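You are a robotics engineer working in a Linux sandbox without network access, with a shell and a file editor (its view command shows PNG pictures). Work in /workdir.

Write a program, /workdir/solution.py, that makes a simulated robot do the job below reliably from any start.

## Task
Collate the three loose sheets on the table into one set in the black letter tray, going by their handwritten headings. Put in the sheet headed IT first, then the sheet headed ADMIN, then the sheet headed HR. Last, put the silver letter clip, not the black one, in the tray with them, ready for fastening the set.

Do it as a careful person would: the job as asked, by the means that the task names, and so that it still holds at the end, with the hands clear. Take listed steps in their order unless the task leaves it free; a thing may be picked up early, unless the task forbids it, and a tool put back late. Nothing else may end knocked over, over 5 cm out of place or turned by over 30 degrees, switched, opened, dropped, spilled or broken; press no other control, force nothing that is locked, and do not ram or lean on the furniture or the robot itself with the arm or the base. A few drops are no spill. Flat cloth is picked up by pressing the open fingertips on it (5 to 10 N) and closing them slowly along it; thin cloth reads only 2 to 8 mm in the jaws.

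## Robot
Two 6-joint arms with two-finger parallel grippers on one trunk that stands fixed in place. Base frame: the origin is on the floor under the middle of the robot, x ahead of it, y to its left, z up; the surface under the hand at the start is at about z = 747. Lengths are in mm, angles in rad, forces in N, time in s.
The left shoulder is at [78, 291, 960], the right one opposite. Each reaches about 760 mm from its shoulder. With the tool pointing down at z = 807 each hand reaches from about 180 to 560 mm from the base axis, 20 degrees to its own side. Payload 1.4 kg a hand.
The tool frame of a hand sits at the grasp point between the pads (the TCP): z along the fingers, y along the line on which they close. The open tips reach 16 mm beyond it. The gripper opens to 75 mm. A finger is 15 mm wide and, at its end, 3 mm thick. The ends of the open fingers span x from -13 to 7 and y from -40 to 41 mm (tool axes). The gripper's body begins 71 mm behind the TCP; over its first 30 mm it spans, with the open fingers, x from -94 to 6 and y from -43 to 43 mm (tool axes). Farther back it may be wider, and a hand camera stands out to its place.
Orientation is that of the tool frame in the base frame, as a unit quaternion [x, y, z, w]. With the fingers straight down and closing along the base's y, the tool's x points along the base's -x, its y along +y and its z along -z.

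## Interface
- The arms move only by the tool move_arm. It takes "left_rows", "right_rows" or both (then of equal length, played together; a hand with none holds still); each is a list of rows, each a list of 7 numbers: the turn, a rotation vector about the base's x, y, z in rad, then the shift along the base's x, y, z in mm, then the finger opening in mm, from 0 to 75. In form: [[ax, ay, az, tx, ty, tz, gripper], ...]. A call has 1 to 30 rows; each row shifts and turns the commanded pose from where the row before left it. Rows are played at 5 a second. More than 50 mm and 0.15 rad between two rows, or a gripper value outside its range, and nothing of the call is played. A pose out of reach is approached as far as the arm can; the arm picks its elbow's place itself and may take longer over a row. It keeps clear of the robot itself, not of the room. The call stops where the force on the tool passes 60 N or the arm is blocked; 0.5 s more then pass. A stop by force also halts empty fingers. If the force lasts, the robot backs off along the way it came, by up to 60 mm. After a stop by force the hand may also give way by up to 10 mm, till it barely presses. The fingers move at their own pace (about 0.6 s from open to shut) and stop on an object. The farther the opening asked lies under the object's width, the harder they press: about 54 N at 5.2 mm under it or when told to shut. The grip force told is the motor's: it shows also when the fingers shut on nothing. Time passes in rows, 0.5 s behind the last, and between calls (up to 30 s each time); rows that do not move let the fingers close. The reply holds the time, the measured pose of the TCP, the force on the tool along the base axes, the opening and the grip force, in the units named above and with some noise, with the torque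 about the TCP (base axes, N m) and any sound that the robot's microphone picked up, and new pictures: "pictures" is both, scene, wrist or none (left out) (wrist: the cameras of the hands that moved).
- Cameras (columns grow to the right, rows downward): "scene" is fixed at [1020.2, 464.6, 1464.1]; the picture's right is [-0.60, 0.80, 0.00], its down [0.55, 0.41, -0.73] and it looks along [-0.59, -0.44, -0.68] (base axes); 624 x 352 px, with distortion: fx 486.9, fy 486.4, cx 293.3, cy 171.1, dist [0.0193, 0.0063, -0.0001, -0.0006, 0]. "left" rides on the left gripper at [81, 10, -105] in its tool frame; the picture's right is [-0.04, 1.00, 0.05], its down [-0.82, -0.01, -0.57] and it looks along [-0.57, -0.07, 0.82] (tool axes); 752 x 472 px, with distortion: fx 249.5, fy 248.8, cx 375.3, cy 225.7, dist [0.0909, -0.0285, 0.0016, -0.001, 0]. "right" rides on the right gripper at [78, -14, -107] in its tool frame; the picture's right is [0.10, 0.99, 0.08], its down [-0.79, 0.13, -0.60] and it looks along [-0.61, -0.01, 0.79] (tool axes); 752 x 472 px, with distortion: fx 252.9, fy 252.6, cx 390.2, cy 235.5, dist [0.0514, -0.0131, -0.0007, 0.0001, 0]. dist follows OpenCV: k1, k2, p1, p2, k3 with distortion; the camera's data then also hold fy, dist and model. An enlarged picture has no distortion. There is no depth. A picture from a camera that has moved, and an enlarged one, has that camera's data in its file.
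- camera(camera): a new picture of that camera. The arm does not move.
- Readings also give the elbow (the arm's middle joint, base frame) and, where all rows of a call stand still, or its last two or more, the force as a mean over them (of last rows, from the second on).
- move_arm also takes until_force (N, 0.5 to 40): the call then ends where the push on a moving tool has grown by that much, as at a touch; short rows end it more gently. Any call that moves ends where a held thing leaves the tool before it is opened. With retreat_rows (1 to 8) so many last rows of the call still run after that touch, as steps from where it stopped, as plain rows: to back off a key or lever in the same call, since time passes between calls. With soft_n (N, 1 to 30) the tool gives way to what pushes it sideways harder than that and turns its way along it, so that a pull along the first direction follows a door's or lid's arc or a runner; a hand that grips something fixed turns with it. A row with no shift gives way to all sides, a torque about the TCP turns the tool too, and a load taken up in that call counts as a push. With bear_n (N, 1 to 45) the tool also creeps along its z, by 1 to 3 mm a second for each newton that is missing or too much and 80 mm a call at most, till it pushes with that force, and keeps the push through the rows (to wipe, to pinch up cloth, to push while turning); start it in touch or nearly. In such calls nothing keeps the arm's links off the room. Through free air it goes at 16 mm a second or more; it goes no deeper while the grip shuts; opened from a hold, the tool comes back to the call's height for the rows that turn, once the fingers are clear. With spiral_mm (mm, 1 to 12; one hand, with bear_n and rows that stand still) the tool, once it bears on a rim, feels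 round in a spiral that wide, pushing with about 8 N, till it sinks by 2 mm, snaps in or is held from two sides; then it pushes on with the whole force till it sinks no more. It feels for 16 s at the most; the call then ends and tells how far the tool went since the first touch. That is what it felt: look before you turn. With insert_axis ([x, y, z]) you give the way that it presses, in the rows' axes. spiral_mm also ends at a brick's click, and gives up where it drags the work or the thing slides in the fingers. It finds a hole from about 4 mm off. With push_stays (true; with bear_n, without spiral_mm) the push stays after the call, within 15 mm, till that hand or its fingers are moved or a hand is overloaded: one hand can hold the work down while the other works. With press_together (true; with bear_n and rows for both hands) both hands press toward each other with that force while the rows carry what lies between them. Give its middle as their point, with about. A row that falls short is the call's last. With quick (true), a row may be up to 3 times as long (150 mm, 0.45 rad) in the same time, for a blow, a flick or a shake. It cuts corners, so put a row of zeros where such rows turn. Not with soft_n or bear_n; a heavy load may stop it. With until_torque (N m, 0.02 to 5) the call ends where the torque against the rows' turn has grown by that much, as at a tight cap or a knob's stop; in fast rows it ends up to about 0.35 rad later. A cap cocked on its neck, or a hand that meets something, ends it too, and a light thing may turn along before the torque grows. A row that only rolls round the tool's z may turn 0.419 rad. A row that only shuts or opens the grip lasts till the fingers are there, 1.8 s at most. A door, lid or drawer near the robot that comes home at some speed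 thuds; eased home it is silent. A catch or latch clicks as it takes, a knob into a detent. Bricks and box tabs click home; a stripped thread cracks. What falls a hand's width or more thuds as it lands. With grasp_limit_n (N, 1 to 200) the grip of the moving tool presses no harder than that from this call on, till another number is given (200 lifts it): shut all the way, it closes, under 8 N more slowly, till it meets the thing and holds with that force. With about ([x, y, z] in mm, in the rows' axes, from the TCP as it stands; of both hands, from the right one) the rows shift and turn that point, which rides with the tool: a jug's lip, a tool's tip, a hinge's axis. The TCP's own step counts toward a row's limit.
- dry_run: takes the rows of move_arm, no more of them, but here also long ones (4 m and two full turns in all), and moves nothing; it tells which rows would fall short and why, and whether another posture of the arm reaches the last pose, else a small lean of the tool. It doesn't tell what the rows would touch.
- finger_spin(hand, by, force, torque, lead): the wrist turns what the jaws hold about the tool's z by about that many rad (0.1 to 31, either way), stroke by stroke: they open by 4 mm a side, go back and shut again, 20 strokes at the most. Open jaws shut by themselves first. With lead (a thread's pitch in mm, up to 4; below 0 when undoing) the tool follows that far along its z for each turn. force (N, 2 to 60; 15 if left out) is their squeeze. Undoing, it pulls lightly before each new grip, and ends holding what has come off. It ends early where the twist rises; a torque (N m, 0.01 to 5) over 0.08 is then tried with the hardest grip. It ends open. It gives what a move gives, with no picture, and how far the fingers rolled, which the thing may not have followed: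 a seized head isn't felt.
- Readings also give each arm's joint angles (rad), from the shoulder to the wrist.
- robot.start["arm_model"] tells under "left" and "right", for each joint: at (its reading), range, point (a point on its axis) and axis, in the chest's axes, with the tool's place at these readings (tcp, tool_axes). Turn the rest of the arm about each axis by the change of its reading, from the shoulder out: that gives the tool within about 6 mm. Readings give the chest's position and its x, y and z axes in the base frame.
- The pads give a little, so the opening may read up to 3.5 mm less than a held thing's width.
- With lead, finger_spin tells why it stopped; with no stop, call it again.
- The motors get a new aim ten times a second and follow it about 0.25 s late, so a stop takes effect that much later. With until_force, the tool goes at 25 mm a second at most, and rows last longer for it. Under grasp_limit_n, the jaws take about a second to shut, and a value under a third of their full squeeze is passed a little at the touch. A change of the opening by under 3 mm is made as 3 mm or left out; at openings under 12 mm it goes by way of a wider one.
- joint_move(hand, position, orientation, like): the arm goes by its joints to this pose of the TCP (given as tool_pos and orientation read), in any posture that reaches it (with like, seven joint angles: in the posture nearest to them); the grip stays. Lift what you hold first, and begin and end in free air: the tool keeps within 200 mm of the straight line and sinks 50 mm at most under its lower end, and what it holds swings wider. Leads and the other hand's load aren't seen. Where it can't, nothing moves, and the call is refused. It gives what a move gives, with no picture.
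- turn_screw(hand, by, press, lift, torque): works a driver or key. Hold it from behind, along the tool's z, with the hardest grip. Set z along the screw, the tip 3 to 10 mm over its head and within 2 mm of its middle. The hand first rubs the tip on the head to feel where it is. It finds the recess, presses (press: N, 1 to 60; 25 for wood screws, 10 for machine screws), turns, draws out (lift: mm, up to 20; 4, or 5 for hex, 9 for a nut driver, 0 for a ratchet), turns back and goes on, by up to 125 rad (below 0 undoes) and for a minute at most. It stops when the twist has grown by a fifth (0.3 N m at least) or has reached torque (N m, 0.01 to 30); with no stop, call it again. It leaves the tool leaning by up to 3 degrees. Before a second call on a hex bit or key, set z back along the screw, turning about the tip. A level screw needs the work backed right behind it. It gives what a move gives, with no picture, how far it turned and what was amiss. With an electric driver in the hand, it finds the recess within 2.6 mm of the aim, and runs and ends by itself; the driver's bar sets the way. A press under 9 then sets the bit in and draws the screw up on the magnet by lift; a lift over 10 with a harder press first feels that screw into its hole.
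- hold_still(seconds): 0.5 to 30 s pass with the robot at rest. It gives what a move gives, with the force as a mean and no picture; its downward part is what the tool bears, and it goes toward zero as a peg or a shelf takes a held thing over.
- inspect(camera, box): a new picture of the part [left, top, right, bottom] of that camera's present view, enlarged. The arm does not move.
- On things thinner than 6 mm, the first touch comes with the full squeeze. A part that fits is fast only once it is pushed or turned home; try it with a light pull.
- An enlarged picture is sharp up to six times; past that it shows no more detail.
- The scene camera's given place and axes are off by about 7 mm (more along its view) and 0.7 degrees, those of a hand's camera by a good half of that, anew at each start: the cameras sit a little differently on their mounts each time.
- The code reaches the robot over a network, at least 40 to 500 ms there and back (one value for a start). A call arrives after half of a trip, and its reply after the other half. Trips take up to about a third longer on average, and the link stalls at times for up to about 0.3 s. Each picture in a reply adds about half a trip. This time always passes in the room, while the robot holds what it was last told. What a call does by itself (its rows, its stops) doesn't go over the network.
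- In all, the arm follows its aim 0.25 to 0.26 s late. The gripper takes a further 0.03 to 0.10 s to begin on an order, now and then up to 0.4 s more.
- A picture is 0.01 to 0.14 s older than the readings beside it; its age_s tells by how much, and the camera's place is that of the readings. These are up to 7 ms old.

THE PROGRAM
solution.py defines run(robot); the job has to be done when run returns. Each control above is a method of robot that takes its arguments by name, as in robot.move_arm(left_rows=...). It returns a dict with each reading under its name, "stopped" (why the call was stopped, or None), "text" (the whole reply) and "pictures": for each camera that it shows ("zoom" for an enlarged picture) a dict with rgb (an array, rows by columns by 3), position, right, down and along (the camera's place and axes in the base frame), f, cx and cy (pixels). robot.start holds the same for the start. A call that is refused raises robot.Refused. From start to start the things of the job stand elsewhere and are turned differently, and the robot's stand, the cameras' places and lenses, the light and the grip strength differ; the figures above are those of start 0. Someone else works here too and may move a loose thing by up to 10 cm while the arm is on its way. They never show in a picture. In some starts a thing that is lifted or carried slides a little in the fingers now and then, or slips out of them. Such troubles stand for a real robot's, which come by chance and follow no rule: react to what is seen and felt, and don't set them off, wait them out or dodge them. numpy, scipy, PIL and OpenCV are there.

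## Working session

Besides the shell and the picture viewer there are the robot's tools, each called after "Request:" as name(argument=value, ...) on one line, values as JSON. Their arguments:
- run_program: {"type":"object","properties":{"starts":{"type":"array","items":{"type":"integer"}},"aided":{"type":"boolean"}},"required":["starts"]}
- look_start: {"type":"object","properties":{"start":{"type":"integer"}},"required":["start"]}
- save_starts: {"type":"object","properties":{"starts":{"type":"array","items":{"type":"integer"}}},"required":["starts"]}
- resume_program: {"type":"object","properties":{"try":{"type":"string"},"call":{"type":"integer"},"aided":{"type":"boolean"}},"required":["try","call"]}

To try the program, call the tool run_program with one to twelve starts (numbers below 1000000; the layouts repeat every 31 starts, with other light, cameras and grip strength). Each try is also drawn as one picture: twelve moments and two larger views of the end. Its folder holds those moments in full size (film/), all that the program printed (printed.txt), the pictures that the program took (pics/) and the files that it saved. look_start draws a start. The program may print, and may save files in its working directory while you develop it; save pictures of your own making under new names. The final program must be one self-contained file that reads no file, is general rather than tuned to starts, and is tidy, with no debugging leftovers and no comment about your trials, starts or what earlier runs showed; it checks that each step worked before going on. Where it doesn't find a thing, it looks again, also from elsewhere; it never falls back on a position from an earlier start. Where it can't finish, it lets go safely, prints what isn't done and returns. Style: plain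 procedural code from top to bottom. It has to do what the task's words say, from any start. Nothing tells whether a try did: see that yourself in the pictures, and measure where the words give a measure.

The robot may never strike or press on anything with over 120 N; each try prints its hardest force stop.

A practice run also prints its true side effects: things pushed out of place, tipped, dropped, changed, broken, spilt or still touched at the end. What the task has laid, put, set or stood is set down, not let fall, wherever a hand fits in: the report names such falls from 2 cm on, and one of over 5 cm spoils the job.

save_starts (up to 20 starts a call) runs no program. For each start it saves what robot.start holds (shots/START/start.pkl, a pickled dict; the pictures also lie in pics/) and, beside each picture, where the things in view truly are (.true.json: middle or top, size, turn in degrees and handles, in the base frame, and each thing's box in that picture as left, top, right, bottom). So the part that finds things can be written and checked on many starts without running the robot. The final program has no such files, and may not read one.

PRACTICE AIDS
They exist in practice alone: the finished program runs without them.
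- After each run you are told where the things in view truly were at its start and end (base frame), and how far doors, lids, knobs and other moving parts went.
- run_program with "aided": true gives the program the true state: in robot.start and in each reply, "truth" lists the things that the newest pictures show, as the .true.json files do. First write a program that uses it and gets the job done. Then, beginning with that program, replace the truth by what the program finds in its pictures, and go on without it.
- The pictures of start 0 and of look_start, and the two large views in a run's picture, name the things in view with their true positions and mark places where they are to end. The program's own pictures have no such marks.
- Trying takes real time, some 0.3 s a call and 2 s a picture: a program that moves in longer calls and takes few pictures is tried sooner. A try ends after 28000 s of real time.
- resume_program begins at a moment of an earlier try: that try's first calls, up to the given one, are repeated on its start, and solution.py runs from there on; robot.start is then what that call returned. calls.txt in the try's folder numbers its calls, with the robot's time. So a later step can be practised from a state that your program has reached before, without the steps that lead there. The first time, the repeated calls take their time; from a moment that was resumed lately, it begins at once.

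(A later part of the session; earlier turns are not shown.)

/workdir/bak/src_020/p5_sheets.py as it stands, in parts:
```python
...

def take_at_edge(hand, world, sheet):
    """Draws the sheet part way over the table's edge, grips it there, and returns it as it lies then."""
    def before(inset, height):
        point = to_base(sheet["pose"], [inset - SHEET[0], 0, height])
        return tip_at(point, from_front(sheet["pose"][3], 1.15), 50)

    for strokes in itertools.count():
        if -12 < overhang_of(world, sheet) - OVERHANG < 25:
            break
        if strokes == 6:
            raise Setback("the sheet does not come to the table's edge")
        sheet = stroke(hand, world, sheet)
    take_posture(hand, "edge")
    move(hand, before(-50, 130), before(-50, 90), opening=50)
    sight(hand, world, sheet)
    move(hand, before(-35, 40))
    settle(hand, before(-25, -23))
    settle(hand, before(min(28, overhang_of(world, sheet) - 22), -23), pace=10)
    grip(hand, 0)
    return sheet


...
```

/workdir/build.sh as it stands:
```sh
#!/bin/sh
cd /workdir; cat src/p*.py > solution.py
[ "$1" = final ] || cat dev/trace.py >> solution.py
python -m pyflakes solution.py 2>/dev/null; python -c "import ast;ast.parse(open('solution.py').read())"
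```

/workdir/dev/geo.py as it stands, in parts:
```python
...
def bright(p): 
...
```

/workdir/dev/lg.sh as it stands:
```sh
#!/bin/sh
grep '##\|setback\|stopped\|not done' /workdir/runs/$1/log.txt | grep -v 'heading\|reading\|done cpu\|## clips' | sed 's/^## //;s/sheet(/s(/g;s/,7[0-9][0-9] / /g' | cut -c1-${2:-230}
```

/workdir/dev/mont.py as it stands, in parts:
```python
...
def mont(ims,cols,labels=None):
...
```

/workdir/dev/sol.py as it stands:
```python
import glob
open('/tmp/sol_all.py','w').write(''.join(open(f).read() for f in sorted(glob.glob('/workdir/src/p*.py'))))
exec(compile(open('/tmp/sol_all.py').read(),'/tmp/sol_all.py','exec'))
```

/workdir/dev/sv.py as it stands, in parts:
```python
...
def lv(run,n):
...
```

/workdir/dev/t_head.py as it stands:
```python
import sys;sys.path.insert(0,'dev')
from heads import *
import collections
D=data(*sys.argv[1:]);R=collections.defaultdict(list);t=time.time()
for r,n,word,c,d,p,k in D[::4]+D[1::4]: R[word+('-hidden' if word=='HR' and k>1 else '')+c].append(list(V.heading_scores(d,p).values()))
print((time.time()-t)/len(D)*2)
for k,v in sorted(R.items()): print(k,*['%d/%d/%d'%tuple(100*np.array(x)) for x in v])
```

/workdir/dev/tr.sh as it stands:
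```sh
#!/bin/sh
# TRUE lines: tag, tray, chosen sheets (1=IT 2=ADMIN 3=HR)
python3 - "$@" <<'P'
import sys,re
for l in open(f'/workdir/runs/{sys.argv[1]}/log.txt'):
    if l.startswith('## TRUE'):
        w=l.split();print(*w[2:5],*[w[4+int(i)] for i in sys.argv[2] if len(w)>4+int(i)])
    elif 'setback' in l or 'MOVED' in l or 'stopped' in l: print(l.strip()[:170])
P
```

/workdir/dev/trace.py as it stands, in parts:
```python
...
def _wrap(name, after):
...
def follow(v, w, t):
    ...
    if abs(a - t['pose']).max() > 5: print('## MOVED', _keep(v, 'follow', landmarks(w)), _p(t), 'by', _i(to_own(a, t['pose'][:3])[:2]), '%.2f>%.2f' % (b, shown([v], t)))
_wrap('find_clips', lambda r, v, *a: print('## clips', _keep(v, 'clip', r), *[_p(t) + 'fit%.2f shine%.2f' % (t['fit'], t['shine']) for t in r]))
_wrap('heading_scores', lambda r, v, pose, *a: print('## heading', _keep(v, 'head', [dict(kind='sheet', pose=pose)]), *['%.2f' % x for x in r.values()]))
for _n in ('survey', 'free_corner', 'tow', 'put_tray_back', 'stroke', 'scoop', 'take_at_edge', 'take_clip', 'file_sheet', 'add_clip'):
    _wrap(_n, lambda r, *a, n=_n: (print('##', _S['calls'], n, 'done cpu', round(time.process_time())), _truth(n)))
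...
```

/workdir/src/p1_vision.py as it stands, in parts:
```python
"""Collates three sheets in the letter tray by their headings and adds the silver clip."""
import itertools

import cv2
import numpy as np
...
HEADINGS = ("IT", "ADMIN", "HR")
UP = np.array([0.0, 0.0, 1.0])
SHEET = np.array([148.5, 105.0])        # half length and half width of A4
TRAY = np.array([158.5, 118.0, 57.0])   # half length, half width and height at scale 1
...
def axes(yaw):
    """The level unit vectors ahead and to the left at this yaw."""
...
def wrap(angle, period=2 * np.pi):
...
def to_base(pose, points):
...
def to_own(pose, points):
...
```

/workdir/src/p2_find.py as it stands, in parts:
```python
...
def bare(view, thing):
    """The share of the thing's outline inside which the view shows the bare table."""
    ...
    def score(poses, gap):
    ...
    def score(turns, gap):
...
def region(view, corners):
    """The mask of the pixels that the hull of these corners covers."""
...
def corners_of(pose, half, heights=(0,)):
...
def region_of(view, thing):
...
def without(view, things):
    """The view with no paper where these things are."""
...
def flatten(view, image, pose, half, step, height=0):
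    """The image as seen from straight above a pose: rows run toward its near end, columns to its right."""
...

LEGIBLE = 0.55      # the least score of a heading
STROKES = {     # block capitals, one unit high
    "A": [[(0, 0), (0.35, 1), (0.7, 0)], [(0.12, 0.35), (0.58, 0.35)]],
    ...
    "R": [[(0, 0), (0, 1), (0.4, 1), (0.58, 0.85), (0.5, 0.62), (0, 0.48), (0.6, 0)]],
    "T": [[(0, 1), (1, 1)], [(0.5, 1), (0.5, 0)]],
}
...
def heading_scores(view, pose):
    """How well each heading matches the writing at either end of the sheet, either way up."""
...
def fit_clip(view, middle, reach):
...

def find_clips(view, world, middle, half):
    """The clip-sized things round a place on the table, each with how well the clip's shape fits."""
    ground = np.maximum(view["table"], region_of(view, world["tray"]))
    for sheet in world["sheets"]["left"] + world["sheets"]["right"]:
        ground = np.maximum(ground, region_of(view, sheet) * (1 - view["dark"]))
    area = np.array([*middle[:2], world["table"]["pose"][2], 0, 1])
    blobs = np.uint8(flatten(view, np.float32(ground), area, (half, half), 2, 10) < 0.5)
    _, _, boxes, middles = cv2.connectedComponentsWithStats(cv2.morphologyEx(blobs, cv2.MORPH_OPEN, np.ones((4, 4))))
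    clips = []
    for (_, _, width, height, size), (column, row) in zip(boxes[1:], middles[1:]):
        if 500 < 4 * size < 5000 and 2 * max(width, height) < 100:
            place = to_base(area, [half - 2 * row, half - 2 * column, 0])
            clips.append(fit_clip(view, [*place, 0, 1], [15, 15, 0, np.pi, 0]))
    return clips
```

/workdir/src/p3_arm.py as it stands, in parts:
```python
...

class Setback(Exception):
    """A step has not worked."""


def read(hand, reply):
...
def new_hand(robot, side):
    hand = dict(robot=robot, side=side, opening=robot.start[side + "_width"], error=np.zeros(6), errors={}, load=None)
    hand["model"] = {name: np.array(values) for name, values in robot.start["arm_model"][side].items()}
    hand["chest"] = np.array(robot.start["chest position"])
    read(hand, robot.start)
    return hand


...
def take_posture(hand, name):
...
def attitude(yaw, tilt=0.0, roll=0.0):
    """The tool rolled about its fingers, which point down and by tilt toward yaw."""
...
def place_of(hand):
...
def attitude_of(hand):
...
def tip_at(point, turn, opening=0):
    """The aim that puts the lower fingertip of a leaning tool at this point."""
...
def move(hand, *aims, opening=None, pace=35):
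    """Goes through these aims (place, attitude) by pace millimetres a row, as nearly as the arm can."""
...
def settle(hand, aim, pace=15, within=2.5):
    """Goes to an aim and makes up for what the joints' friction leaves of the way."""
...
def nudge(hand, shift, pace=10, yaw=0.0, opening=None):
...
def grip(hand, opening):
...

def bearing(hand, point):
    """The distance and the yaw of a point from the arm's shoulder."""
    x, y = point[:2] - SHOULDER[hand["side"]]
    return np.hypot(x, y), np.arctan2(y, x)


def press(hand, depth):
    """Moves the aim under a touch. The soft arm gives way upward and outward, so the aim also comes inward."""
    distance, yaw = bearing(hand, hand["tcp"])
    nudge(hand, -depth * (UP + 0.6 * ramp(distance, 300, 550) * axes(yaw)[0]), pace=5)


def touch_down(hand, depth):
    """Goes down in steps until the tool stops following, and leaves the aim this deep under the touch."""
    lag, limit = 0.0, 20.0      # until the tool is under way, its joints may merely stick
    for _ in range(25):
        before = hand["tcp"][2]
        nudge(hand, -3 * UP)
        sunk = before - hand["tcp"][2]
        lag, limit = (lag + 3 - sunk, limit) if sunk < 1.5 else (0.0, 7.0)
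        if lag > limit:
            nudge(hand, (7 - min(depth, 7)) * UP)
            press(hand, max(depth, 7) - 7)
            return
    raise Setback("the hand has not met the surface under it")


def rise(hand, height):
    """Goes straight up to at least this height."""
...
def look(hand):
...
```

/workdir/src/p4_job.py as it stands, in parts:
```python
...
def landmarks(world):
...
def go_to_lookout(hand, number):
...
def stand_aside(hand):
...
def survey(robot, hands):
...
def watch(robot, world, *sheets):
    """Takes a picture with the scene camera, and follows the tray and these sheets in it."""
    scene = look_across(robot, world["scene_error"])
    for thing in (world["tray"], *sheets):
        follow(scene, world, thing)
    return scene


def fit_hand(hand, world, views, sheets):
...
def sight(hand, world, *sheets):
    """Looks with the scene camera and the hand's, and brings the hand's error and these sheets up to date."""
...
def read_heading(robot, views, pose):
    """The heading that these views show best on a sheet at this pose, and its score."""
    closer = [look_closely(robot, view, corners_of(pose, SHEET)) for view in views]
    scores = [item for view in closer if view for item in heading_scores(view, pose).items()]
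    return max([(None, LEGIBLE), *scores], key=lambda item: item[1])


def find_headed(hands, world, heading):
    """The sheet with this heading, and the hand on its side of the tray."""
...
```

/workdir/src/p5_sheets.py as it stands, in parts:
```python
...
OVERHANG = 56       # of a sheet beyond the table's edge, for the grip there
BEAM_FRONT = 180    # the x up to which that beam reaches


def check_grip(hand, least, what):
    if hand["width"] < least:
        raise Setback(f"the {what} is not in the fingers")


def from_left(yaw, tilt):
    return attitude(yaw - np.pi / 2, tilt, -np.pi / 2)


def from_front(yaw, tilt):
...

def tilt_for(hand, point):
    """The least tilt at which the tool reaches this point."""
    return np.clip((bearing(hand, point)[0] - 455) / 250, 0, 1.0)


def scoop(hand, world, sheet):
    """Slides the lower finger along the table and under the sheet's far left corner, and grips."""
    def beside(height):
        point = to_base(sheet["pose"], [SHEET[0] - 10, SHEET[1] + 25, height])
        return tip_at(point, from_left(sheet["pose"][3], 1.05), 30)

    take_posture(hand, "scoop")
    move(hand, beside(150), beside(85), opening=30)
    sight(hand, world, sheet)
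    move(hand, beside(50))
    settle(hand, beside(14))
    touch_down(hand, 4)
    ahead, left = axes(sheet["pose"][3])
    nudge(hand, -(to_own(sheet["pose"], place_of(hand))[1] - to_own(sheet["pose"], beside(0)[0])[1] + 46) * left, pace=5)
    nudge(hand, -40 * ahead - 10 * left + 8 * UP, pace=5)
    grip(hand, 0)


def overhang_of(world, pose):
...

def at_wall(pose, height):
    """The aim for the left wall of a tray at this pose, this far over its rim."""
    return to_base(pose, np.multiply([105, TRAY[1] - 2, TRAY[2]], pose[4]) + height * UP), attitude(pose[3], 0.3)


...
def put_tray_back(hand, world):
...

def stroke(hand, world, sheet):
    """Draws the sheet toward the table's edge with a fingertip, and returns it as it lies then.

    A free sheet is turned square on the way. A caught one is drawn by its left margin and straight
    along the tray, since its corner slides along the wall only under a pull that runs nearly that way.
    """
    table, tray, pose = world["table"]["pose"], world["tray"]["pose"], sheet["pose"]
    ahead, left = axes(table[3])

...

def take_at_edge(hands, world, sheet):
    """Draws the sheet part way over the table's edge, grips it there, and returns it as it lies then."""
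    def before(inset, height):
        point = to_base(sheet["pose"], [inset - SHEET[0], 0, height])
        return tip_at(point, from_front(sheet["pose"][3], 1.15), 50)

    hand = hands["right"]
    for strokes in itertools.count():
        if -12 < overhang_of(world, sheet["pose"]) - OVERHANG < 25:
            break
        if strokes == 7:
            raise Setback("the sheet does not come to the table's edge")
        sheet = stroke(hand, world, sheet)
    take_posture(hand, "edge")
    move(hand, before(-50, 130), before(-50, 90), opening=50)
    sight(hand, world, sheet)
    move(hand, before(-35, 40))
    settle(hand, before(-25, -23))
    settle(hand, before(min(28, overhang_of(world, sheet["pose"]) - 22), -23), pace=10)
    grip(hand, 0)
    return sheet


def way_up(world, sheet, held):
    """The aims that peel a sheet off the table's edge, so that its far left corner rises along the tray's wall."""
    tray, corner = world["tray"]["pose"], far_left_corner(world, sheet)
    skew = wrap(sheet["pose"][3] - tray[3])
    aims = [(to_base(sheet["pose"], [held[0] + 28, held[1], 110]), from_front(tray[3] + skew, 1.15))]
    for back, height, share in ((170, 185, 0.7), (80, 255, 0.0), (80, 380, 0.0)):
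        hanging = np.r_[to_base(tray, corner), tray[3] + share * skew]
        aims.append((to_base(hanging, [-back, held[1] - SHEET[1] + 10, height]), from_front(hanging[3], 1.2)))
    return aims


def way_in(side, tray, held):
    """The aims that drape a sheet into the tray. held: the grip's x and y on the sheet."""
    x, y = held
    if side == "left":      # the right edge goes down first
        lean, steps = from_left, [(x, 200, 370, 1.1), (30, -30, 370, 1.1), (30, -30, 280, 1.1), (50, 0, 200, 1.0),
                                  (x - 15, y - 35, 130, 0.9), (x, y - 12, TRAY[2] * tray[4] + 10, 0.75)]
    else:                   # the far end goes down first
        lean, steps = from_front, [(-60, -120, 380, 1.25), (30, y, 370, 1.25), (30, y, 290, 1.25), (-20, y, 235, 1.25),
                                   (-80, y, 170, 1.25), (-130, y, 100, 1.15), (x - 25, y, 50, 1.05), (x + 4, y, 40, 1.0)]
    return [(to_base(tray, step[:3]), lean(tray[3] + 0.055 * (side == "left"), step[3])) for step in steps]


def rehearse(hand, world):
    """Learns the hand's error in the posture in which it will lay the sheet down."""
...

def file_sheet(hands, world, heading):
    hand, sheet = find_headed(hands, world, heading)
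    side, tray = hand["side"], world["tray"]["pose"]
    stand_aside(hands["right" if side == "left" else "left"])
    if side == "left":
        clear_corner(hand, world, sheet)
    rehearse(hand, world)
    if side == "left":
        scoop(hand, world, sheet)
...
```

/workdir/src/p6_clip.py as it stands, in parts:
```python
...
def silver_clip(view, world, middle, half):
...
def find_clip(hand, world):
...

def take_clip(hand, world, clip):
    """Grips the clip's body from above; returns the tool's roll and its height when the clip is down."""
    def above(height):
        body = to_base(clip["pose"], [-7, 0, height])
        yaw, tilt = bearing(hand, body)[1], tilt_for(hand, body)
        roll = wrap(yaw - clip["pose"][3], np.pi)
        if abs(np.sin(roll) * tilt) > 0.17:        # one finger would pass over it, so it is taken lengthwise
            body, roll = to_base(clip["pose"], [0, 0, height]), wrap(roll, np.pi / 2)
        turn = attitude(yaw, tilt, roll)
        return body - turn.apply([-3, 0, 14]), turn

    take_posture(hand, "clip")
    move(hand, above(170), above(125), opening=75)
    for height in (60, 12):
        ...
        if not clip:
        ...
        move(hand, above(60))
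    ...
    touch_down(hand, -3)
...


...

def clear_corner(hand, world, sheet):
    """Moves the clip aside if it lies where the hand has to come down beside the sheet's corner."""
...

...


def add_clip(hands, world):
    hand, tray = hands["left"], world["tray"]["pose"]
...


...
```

```bash
cd /workdir && python - <<'E'
p=open('src/p2_find.py').read()
p=p.replace('"T": [[(0, 1), (1, 1)], [(0.5, 1), (0.5, 0)]]','"T": [[(0.05, 1), (1.05, 1)], [(0.55, 1), (0.55, 0)]]')
p=p.replace('LEGIBLE = 0.55      # the least score of a heading\n','LEGIBLE = {word: 0.83 - 0.026 * len(word) for word in HEADINGS}     # short words match by chance more easily\n')
open('src/p2_find.py','w').write(p)

p=open('src/p4_job.py').read()
p=p.replace('''    """The heading that these views show best on a sheet at this pose, and its score."""''','''    """The heading that these views show best on a sheet at this pose, or None, and how clearly."""''')
p=p.replace('''    scores = [item for view in closer if view for item in heading_scores(view, pose).items()]
    return max([(None, LEGIBLE), *scores], key=lambda item: item[1])''','''    scores = [item for view in closer if view for item in heading_scores(view, pose).items()]
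    return max([(None, 0), *((word, score - LEGIBLE[word]) for word, score in scores)], key=lambda item: item[1])''')
p=p.replace('''        follow(scene, world, thing)
    return scene''','''        follow(scene, world, thing)
    if bare(scene, world["tray"]) > 0.4:
        raise Setback("the letter tray is no longer to be seen")
    return scene''')
open('src/p4_job.py','w').write(p)

p=open('src/p3_arm.py').read()
p=p.replace(', load=None)',')').replace('for _ in range(25):','for _ in range(35):')
p=p.replace('''def press(hand''','''def tilt_for(hand, point):
    """The least tilt at which the tool reaches this point."""
    return np.clip((bearing(hand, point)[0] - 455) / 250, 0, 1.0)


def press(hand''')
p=p.replace('''def bearing(hand''','''def check_grip(hand, what):
    if hand["width"] < LEAST_WIDTH[what]:
        raise Setback(f"the {what} is not in the fingers")


def bearing(hand''')
p=p.replace('''

class Setback''','''LEAST_WIDTH = {"sheet": 0.7, "tray": 1.5, "clip": 35.0}     # that the shut fingers read on these things


class Setback''')
open('src/p3_arm.py','w').write(p)

p=open('src/p5_sheets.py').read()
def cut(p,a,b,new=''): return p[:p.index(a)]+new+(p[p.index(b):] if b else '')
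p=cut(p,'def check_grip','def from_left');p=cut(p,'def tilt_for','def scoop');p=cut(p,'def at_wall','def stroke')
p=p.replace('BEAM_FRONT = 180    # the x up to which that beam reaches\n','')
p=p.replace('def take_at_edge(hands,','def take_at_edge(hand,').replace('    hand = hands["right"]\n    for strokes','    for strokes')
p=p.replace('(x, y - 12, TRAY','(x, y - 7, TRAY')
p=cut(p,'def file_sheet',None,'''def put_tray_back(hand, world, place):
    """Slides the tray back to this place by its left wall."""
    def at_wall(pose, height):
        return to_base(pose, np.multiply([0, TRAY[1] - 2, TRAY[2]], pose[4]) + height * UP), attitude(pose[3], 0.2)

    tray = world["tray"]["pose"]
    take_posture(hand, "wall")
    move(hand, at_wall(tray, 130), opening=55)
    sight(hand, world)
    move(hand, at_wall(tray, 45))
    settle(hand, at_wall(tray, -14))
    grip(hand, 0)
    check_grip(hand, "tray")
    settle(hand, at_wall(place, -14), pace=8, within=4)
    grip(hand, 40)
    stand_aside(hand)


def check_filed(scene, world):
    """Paper has to cover the middle of the tray's floor, and none may hang out of the tray."""
    tray, _, *sheets = landmarks(world)
    size = TRAY * tray["pose"][4]
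    covered = flatten(scene, np.float32(scene["paper"]), tray["pose"], SHEET / 2, 4, 5).mean()
    around = region(scene, corners_of(tray["pose"], size + 50, (0, size[2])))
    spilt = without(scene, [tray, *sheets])["paper"][around].sum() / region_of(scene, tray).sum()
    if covered < 0.4 or spilt > 0.04:
        raise Setback("the sheet does not lie in the tray")


def file_sheet(hands, world, heading):
    hand, sheet = find_headed(hands, world, heading)
    side, tray = hand["side"], world["tray"]["pose"]
    stand_aside(hands["right" if side == "left" else "left"])
    if side == "left":
        clear_corner(hand, world, sheet)
    rehearse(hand, world)
    tray_place = tray.copy()
    sheet = (scoop if side == "left" else take_at_edge)(hand, world, sheet)
    check_grip(hand, "sheet")
    held = to_own(sheet["pose"], place_of(hand))[:2]
    move(hand, *way_up(side, world, sheet, held), pace=15)
    check_grip(hand, "sheet")
    world["sheets"][side] = [other for other in world["sheets"][side] if other is not sheet]
    watch(hand["robot"], world)
    if side == "right" and abs(corners_of(tray, TRAY) - corners_of(tray_place, TRAY)).max() > 35:
        put_tray_back(hands["left"], world, tray_place)     # the sheet has taken it along
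        watch(hand["robot"], world)
    take_posture(hand, "tray")
    *way, last = way_in(side, tray, held)
    move(hand, *way, pace=15)
    settle(hand, last, pace=10)
    check_grip(hand, "sheet")
    nudge(hand, 6 * UP, pace=2, opening=20)
    nudge(hand, attitude_of(hand).apply([0, 0, -50]), pace=8)
    stand_aside(hand)
    check_filed(sight(hand, world)[0], world)
''')
p=p.replace('''    nudge(hand, -40 * ahead - 10 * left + 8 * UP, pace=5)
    grip(hand, 0)
''','''    nudge(hand, -40 * ahead - 10 * left + 8 * UP, pace=5)
    grip(hand, 0)
    return sheet
''').replace("far left corner, and grips.","far left corner, grips it and returns it.")
p=p.replace('''def way_up(world, sheet, held):
    """The aims that peel a sheet off the table's edge, so that its far left corner rises along the tray's wall."""
''','''def way_up(side, world, sheet, held):
    """The aims that peel a sheet off the table. On the right, its far left corner rises along the tray's wall."""
    if side == "left":
        return [(to_base(sheet["pose"], [held[0] + ahead, held[1], height]), from_left(sheet["pose"][3], 1.05))
                for ahead, height in ((25, 145), (45, 285))]
''')
open('src/p5_sheets.py','w').write(p)

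p=open('src/p6_clip.py').read()
p=cut(p,'def take_clip','def clear_corner','''def clip_near(view, world, clip):
    clip = silver_clip(view, world, clip["pose"], 150)
    if not clip:
        raise Setback("the clip is no longer where it was seen")
    return clip


def clip_grasp(hand, clip):
    """The tool's yaw, tilt and roll for a grip on the ends of the clip's barrel."""
    yaw = bearing(hand, clip["pose"])[1]
    return yaw, tilt_for(hand, clip["pose"]), wrap(yaw - clip["pose"][3], np.pi)


def too_far(hand, clip):
    """Whether the tool would have to lean so far that a finger passed over the clip."""
    _, tilt, roll = clip_grasp(hand, clip)
    return tilt > 0.5 or abs(np.sin(roll) * tilt) > 0.15


def draw_clip_nearer(hand, world, clip):
    """Slides the clip toward the robot, beside the tray, with a fingertip on its back."""
    def over(height):
        back = to_base(clip["pose"], [-5, 0, height])
        yaw = bearing(hand, back)[1]
        return tip_at(back + 8 * axes(yaw)[0], from_front(yaw, max(tilt_for(hand, back) + 0.05, 0.4)))

    take_posture(hand, "draw")
    move(hand, over(170), over(120), opening=0)
    clip = clip_near(sight(hand, world)[1], world, clip)
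    move(hand, over(60))
    clip = clip_near(look(hand), world, clip)
    move(hand, over(60))
    settle(hand, over(36), within=4)
    touch_down(hand, 14)
    way = to_base(world["tray"]["pose"], [60, 300, 0]) - clip["pose"][:3]
    nudge(hand, way * min(1, (bearing(hand, clip["pose"])[0] - 440) / np.linalg.norm(way)))
    press(hand, -14)
    nudge(hand, 30 * UP, pace=5)


def take_clip(hand, world, clip):
    """Grips the clip from above."""
    def above(height):
        turn = attitude(*clip_grasp(hand, clip))
        return to_base(clip["pose"], [-7, 0, height]) - turn.apply([-3, 0, 14]), turn

    for _ in range(3):
        if too_far(hand, clip):
            draw_clip_nearer(hand, world, clip)
            clip = find_clip(hand, world)
    take_posture(hand, "clip")
    move(hand, above(170), above(125), opening=75)
    clip = clip_near(sight(hand, world)[1], world, clip)
    settle(hand, above(60), pace=25)
    place, clip = clip["pose"], clip_near(look(hand), world, clip)
    if np.linalg.norm(to_own(place, clip["pose"][:3])) > 25:
        raise Setback("the clip has been moved")
    settle(hand, above(12))
    touch_down(hand, -3)
    grip(hand, 0)
    check_grip(hand, "clip")


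def set_clip_down(hand, point):
    """Carries the clip over this point of a surface, sets it down by touch and lets go."""
    yaw, tilt = bearing(hand, place_of(hand))[1], np.arccos(np.clip(-attitude_of(hand).as_matrix()[2, 2], 0, 1))
    lean = attitude(bearing(hand, point)[1], max(tilt - 0.25, tilt_for(hand, point)))
    turn = lean * attitude(yaw, tilt).inv() * attitude_of(hand)
    move(hand, (np.r_[point[:2], place_of(hand)[2]], turn), pace=20)
    check_grip(hand, "clip")
    settle(hand, (point + 36 * UP, turn), within=5)
    touch_down(hand, 0)
    grip(hand, hand["width"] + 16)
    nudge(hand, attitude_of(hand).apply([0, 0, -50]))


''')
p=cut(p,'def add_clip',None,'''def clip_in_tray(hand, world):
    go_to_lookout(hand, 1)
    view, floor = sight(hand, world)[1], world["tray"]["pose"] + [0, 0, 6, 0, 0]
    return any(clip["fit"] > 0.4 for clip in clips_on(view, view["paper"], floor, SHEET))


def add_clip(hands, world):
    hand, tray = hands["left"], world["tray"]["pose"]
    stand_aside(hands["right"])
    if clip_in_tray(hand, world):
        return
    take_clip(hand, world, find_clip(hand, world))
    rise(hand, tray[2] + TRAY[2] * tray[4] + 65)
    watch(hand["robot"], world)
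    set_clip_down(hand, to_base(tray, [-40, 20, 6]))
    if not clip_in_tray(hand, world):
        raise Setback("the clip does not lie in the tray")


# ---------------------------------------------------------------- the job

def let_go(hand, world):
    """Lowers and releases what the hand holds, backs it out along its fingers and takes it aside."""
    refusals = (Setback, hand["robot"].Refused)
    low = world["tray"]["pose"][2] + TRAY[2] * world["tray"]["pose"][4] + 35
    if hand["opening"] == 0 and hand["width"] >= LEAST_WIDTH["sheet"]:
        with suppress(*refusals):
            nudge(hand, min(0, low - place_of(hand)[2]) * UP)
            if hand["width"] >= LEAST_WIDTH["clip"]:
                touch_down(hand, 0)
        with suppress(*refusals):
            grip(hand, hand["width"] + 25)
    with suppress(*refusals):
        if place_of(hand)[2] < low + 20:
            nudge(hand, attitude_of(hand).apply([0, 0, -60]))
    with suppress(*refusals):
        stand_aside(hand)


def attempt(hands, world, step, *arguments):
    """Whether the step works within a few tries."""
    for _ in range(4):
        try:
            step(hands, world, *arguments)
            return True
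        except (Setback, hands["left"]["robot"].Refused) as setback:
            print("Setback:", setback)
            for hand in hands.values():
                let_go(hand, world)
    return False


def run(robot):
    hands = {side: new_hand(robot, side) for side in ("left", "right")}
    try:
        world = survey(robot, hands)
    except (Setback, robot.Refused) as setback:
        print(f"Nothing is done: {setback}.")
        return
    steps = [(f"the sheet headed {heading}", file_sheet, heading) for heading in HEADINGS]
    steps.append(("the silver clip", add_clip))
    while steps and attempt(hands, world, *steps[0][1:]):
        print(f"In the tray: {steps.pop(0)[0]}.")
    for hand in hands.values():
        let_go(hand, world)
    if steps:
        print(f"Not done, not in the tray: {', '.join(step[0] for step in steps)}.")
''')
open('src/p6_clip.py','w').write(p)

p=open('src/p2_find.py').read()
p=cut(p,'def find_clips',None,'''def clips_on(view, ground, area, half):
    """The clip-sized things that stand out from the ground round a pose, each with how well the clip's shape fits."""
    blobs = np.uint8(flatten(view, np.float32(ground), area, half, 2, 10) < 0.5)
    _, _, boxes, middles = cv2.connectedComponentsWithStats(cv2.morphologyEx(blobs, cv2.MORPH_OPEN, np.ones((4, 4))))
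    clips = []
    for (_, _, width, height, size), (column, row) in zip(boxes[1:], middles[1:]):
        if 500 < 4 * size < 5000 and 2 * max(width, height) < 100:
            place = to_base(area, [half[0] - 2 * row, half[1] - 2 * column, 0])
            clips.append(fit_clip(view, [*place, 0, 1], [15, 15, 0, np.pi, 0]))
    return clips


def find_clips(view, world, middle, half):
    """The same round a place on the table."""
    ground = np.maximum(view["table"], region_of(view, world["tray"]))
    for sheet in world["sheets"]["left"] + world["sheets"]["right"]:
        ground = np.maximum(ground, region_of(view, sheet) * (1 - view["dark"]))
    return clips_on(view, ground, np.array([*middle[:2], world["table"]["pose"][2], 0, 1]), (half, half))
''')
open('src/p2_find.py','w').write(p)
p=open('src/p1_vision.py').read()
p=p.replace('import itertools\n','import itertools\nfrom contextlib import suppress\n')
open('src/p1_vision.py','w').write(p)
p=open('dev/trace.py').read()
p=p.replace("_wrap('find_clips'","_wrap('clips_on'").replace("'free_corner', 'tow', ","'draw_clip_nearer', ")
open('dev/trace.py','w').write(p)
E
sed -i "s/'setback' in l/'etback' in l or 'Not done' in l/" dev/tr.sh; sed -i 's/setback/etback/;s/not done/Not done/' dev/lg.sh
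./build.sh
cat > dev/t_filed.py <<'E'
import sys;sys.path.insert(0,'dev')
from sv import *
import glob
for f in sorted(glob.glob(f'runs/{sys.argv[1]}/log.txt')):
    r=f.split('/')[1];o=[]
    for l in open(f):
        w=l.split()
        if len(w)>5 and w[0]=='##' and w[2]=='file_sheet' and w[3] in 'lr':
            scene,d=lv(r,w[4][1:]);W=d['world'];tray,_,*sheets=V.landmarks(W);size=V.TRAY*tray['pose'][4]
            c=V.flatten(scene,np.float32(scene['paper']),tray['pose'],V.SHEET/2,4,5).mean();around=V.region(scene,V.corners_of(tray['pose'],size+50,(0,size[2])))
            o.append('%s %.2f/%.3f'%(w[4],c,V.without(scene,[tray,*sheets])['paper'][around].sum()/V.region_of(scene,tray).sum()))
        if len(w)>5 and w[0]=='##' and w[2] in('add_clip','clip_in_tray') and w[3] in 'lr':
            v,d=lv(r,w[5][1:]);o.append((w[5],['%.2f'%c['fit'] for c in V.clips_on(v,v['paper'],d['world']['tray']['pose']+[0,0,6,0,0],V.SHEET)]))
    print(r,*o)
E
OMP_NUM_THREADS=1 python dev/t_filed.py '02[01]*'; OMP_NUM_THREADS=1 python dev/t_head.py '021*' | grep IT
```

```text
020_start0 v15 1.00/0.004 v41 1.00/0.004 v63 1.00/0.004 ('v73', ['0.58'])
020_start16 v15 1.00/0.106 v63 1.00/0.143 v86 1.00/0.154 ('v97', [])
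020_start19 v18 1.00/0.016 v47 1.00/0.040
020_start7 v15 1.00/0.012 v66 1.00/0.062
021_start19 v18 1.00/0.014 v51 1.00/0.021 v73 1.00/0.019
021_start21 v19 1.00/0.003 v54 1.00/0.002 v76 1.00/0.002 ('v86', ['0.38', '0.60'])
021_start7 v15 1.00/0.012 v47 1.00/0.024 v69 1.00/0.024 ('v79', ['0.58'])
021_start8 v15 1.00/0.006
ITS 89/53/62 88/54/61
ITW 90/52/62 89/54/62
```

```bash
cd /workdir && cat > dev/masks.py <<'E'
import sys;sys.path.insert(0,'dev')
from sv import *
ims=[];L=[]
for a in sys.argv[1:]:
    if 'start' in a: run=a;continue
    v,d=lv(run,a)
    for im in (bright(v['picture']),np.uint8(255*np.dstack([v['paper'],v['table']*.5,v['dark']]))): ims.append(cv2.resize(im,(500,300),interpolation=cv2.INTER_AREA));L.append(f'{run} {a}')
cv2.imwrite('v/a.png',mont(ims,2,L))
E
python dev/masks.py 020_start16 86 97
```

```text
(no output)
```

View /workdir/v/a.png

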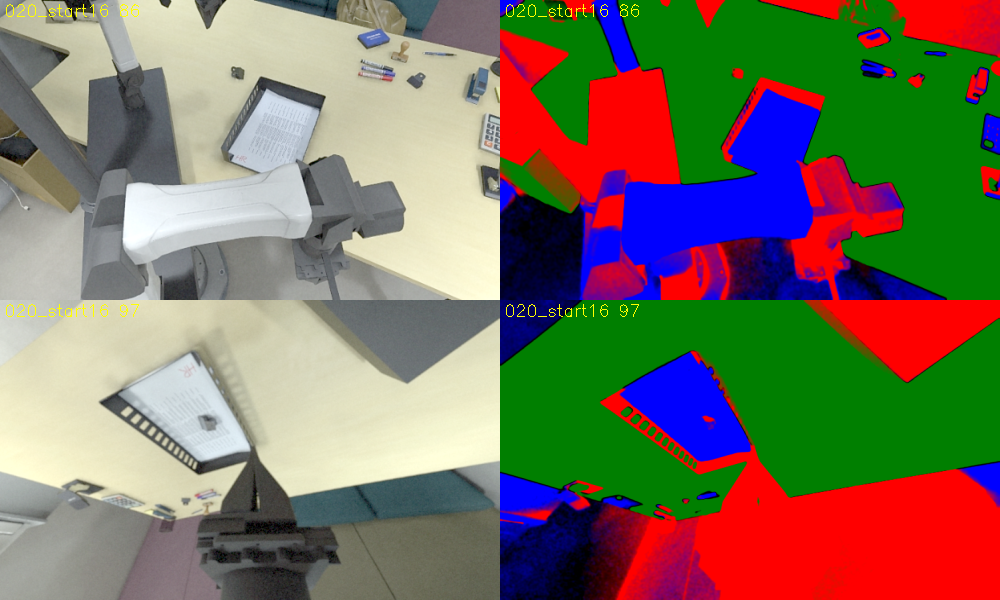

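```bash
cd /workdir && cat > dev/ed.py <<'E'
def load(n):
    import glob; global F; F=glob.glob(f'/workdir/src/p{n}*.py')[0]; return open(F).read()
def save(p): open(F,'w').write(p)
def cut(p,a,b,new=''):
    i=p.index(a); return p[:i]+new+(p[p.index(b,i):] if b else '')
def rep(p,a,b):
    assert p.count(a)==1,(p.count(a),a); return p.replace(a,b)
E
python - <<'E'
import sys;sys.path.insert(0,'dev')
from ed import *
p=load(2)
p=cut(p,'def clips_on',None,open('bak/src_020/p2_find.py').read().split('\n\n\n')[-1]);save(p)
p=load(5)
p=cut(p,'def check_filed','def file_sheet','''def check_filed(views, world):
    """Paper has to cover the middle of the tray's floor, and none may hang out of the tray."""
    tray, _, *sheets = landmarks(world)
    size, covered, spilt = TRAY * tray["pose"][4], [], []
    for view in views:
        covered.append(flatten(view, np.float32(view["paper"]), tray["pose"], SHEET / 2, 4, 5).mean())
        around = region(view, corners_of(tray["pose"], size + 50, (0, size[2])))
        spilt.append(without(view, [tray, *sheets])["paper"][around].sum() / (1 + region_of(view, tray).sum()))
    if max(covered) < 0.5 or min(spilt) > 0.08:
        raise Setback("the sheet does not lie in the tray")


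''');p=rep(p,'check_filed(sight(hand, world)[0], world)','check_filed(sight(hand, world), world)');save(p)
p=load(6)
p=cut(p,'def clip_in_tray','def add_clip')
p=rep(p,'''    if clip_in_tray(hand, world):
        return
''','')
p=rep(p,'''    set_clip_down(hand, to_base(tray, [-40, 20, 6]))
    if not clip_in_tray(hand, world):
''','''    spot = to_base(tray, [-40, 20, 6])
    set_clip_down(hand, spot)
    go_to_lookout(hand, 1)
    if fit_clip(sight(hand, world)[1], [*spot, 0, 1], [35, 35, 0, np.pi, 0])["fit"] < 0.4:
''');save(p)
E
sed -i "s/_wrap('clips_on'/_wrap('find_clips'/" dev/trace.py
cat > dev/t_filed.py <<'E'
import sys;sys.path.insert(0,'dev')
from sv import *
import glob
for f in sorted(glob.glob(f'runs/{sys.argv[1]}/log.txt')):
    r=f.split('/')[1];o=[]
    for l in open(f):
        w=l.split()
        if len(w)>5 and w[0]=='##' and w[2]=='file_sheet' and w[3] in 'lr':
            s=[]
            for k in (4,5):
                scene,d=lv(r,w[k][1:]);W=d['world'];tray,_,*sheets=V.landmarks(W);size=V.TRAY*tray['pose'][4]
                around=V.region(scene,V.corners_of(tray['pose'],size+50,(0,size[2])))
                s.append(V.without(scene,[tray,*sheets])['paper'][around].sum()/V.region_of(scene,tray).sum())
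            o.append('%.2f/%.2f'%tuple(s))
        if len(w)>5 and w[0]=='##' and w[2] in('add_clip','file_sheet') and w[3] in 'lr':
            v,d=lv(r,w[5][1:]);o.append('(%.2f)'%V.fit_clip(v,[*V.to_base(d['world']['tray']['pose'],[-35,15,6]),0,1],[35,35,0,np.pi,0])['fit'])
    print(r,*o)
E
OMP_NUM_THREADS=1 python dev/t_filed.py '02[01]*'; ./build.sh
```

```text
020_start0 0.00/0.00 (0.25) 0.00/0.00 (0.30) 0.00/0.00 (0.30) (0.59)
020_start16 0.11/0.00 (0.21) 0.14/0.00 (0.27) 0.15/0.00 (0.28) (0.44)
020_start19 0.02/0.00 (0.24) 0.04/0.00 (0.37)
020_start7 0.01/0.00 (0.24) 0.06/0.00 (0.07)
021_start19 0.01/0.00 (0.24) 0.02/0.00 (0.33) 0.02/0.00 (0.26)
021_start21 0.00/0.00 (0.24) 0.00/0.00 (0.20) 0.00/0.00 (0.21) (0.60)
021_start7 0.01/0.00 (0.25) 0.02/0.00 (0.27) 0.02/0.00 (0.28) (0.58)
021_start8 0.01/0.00 (0.24)
```

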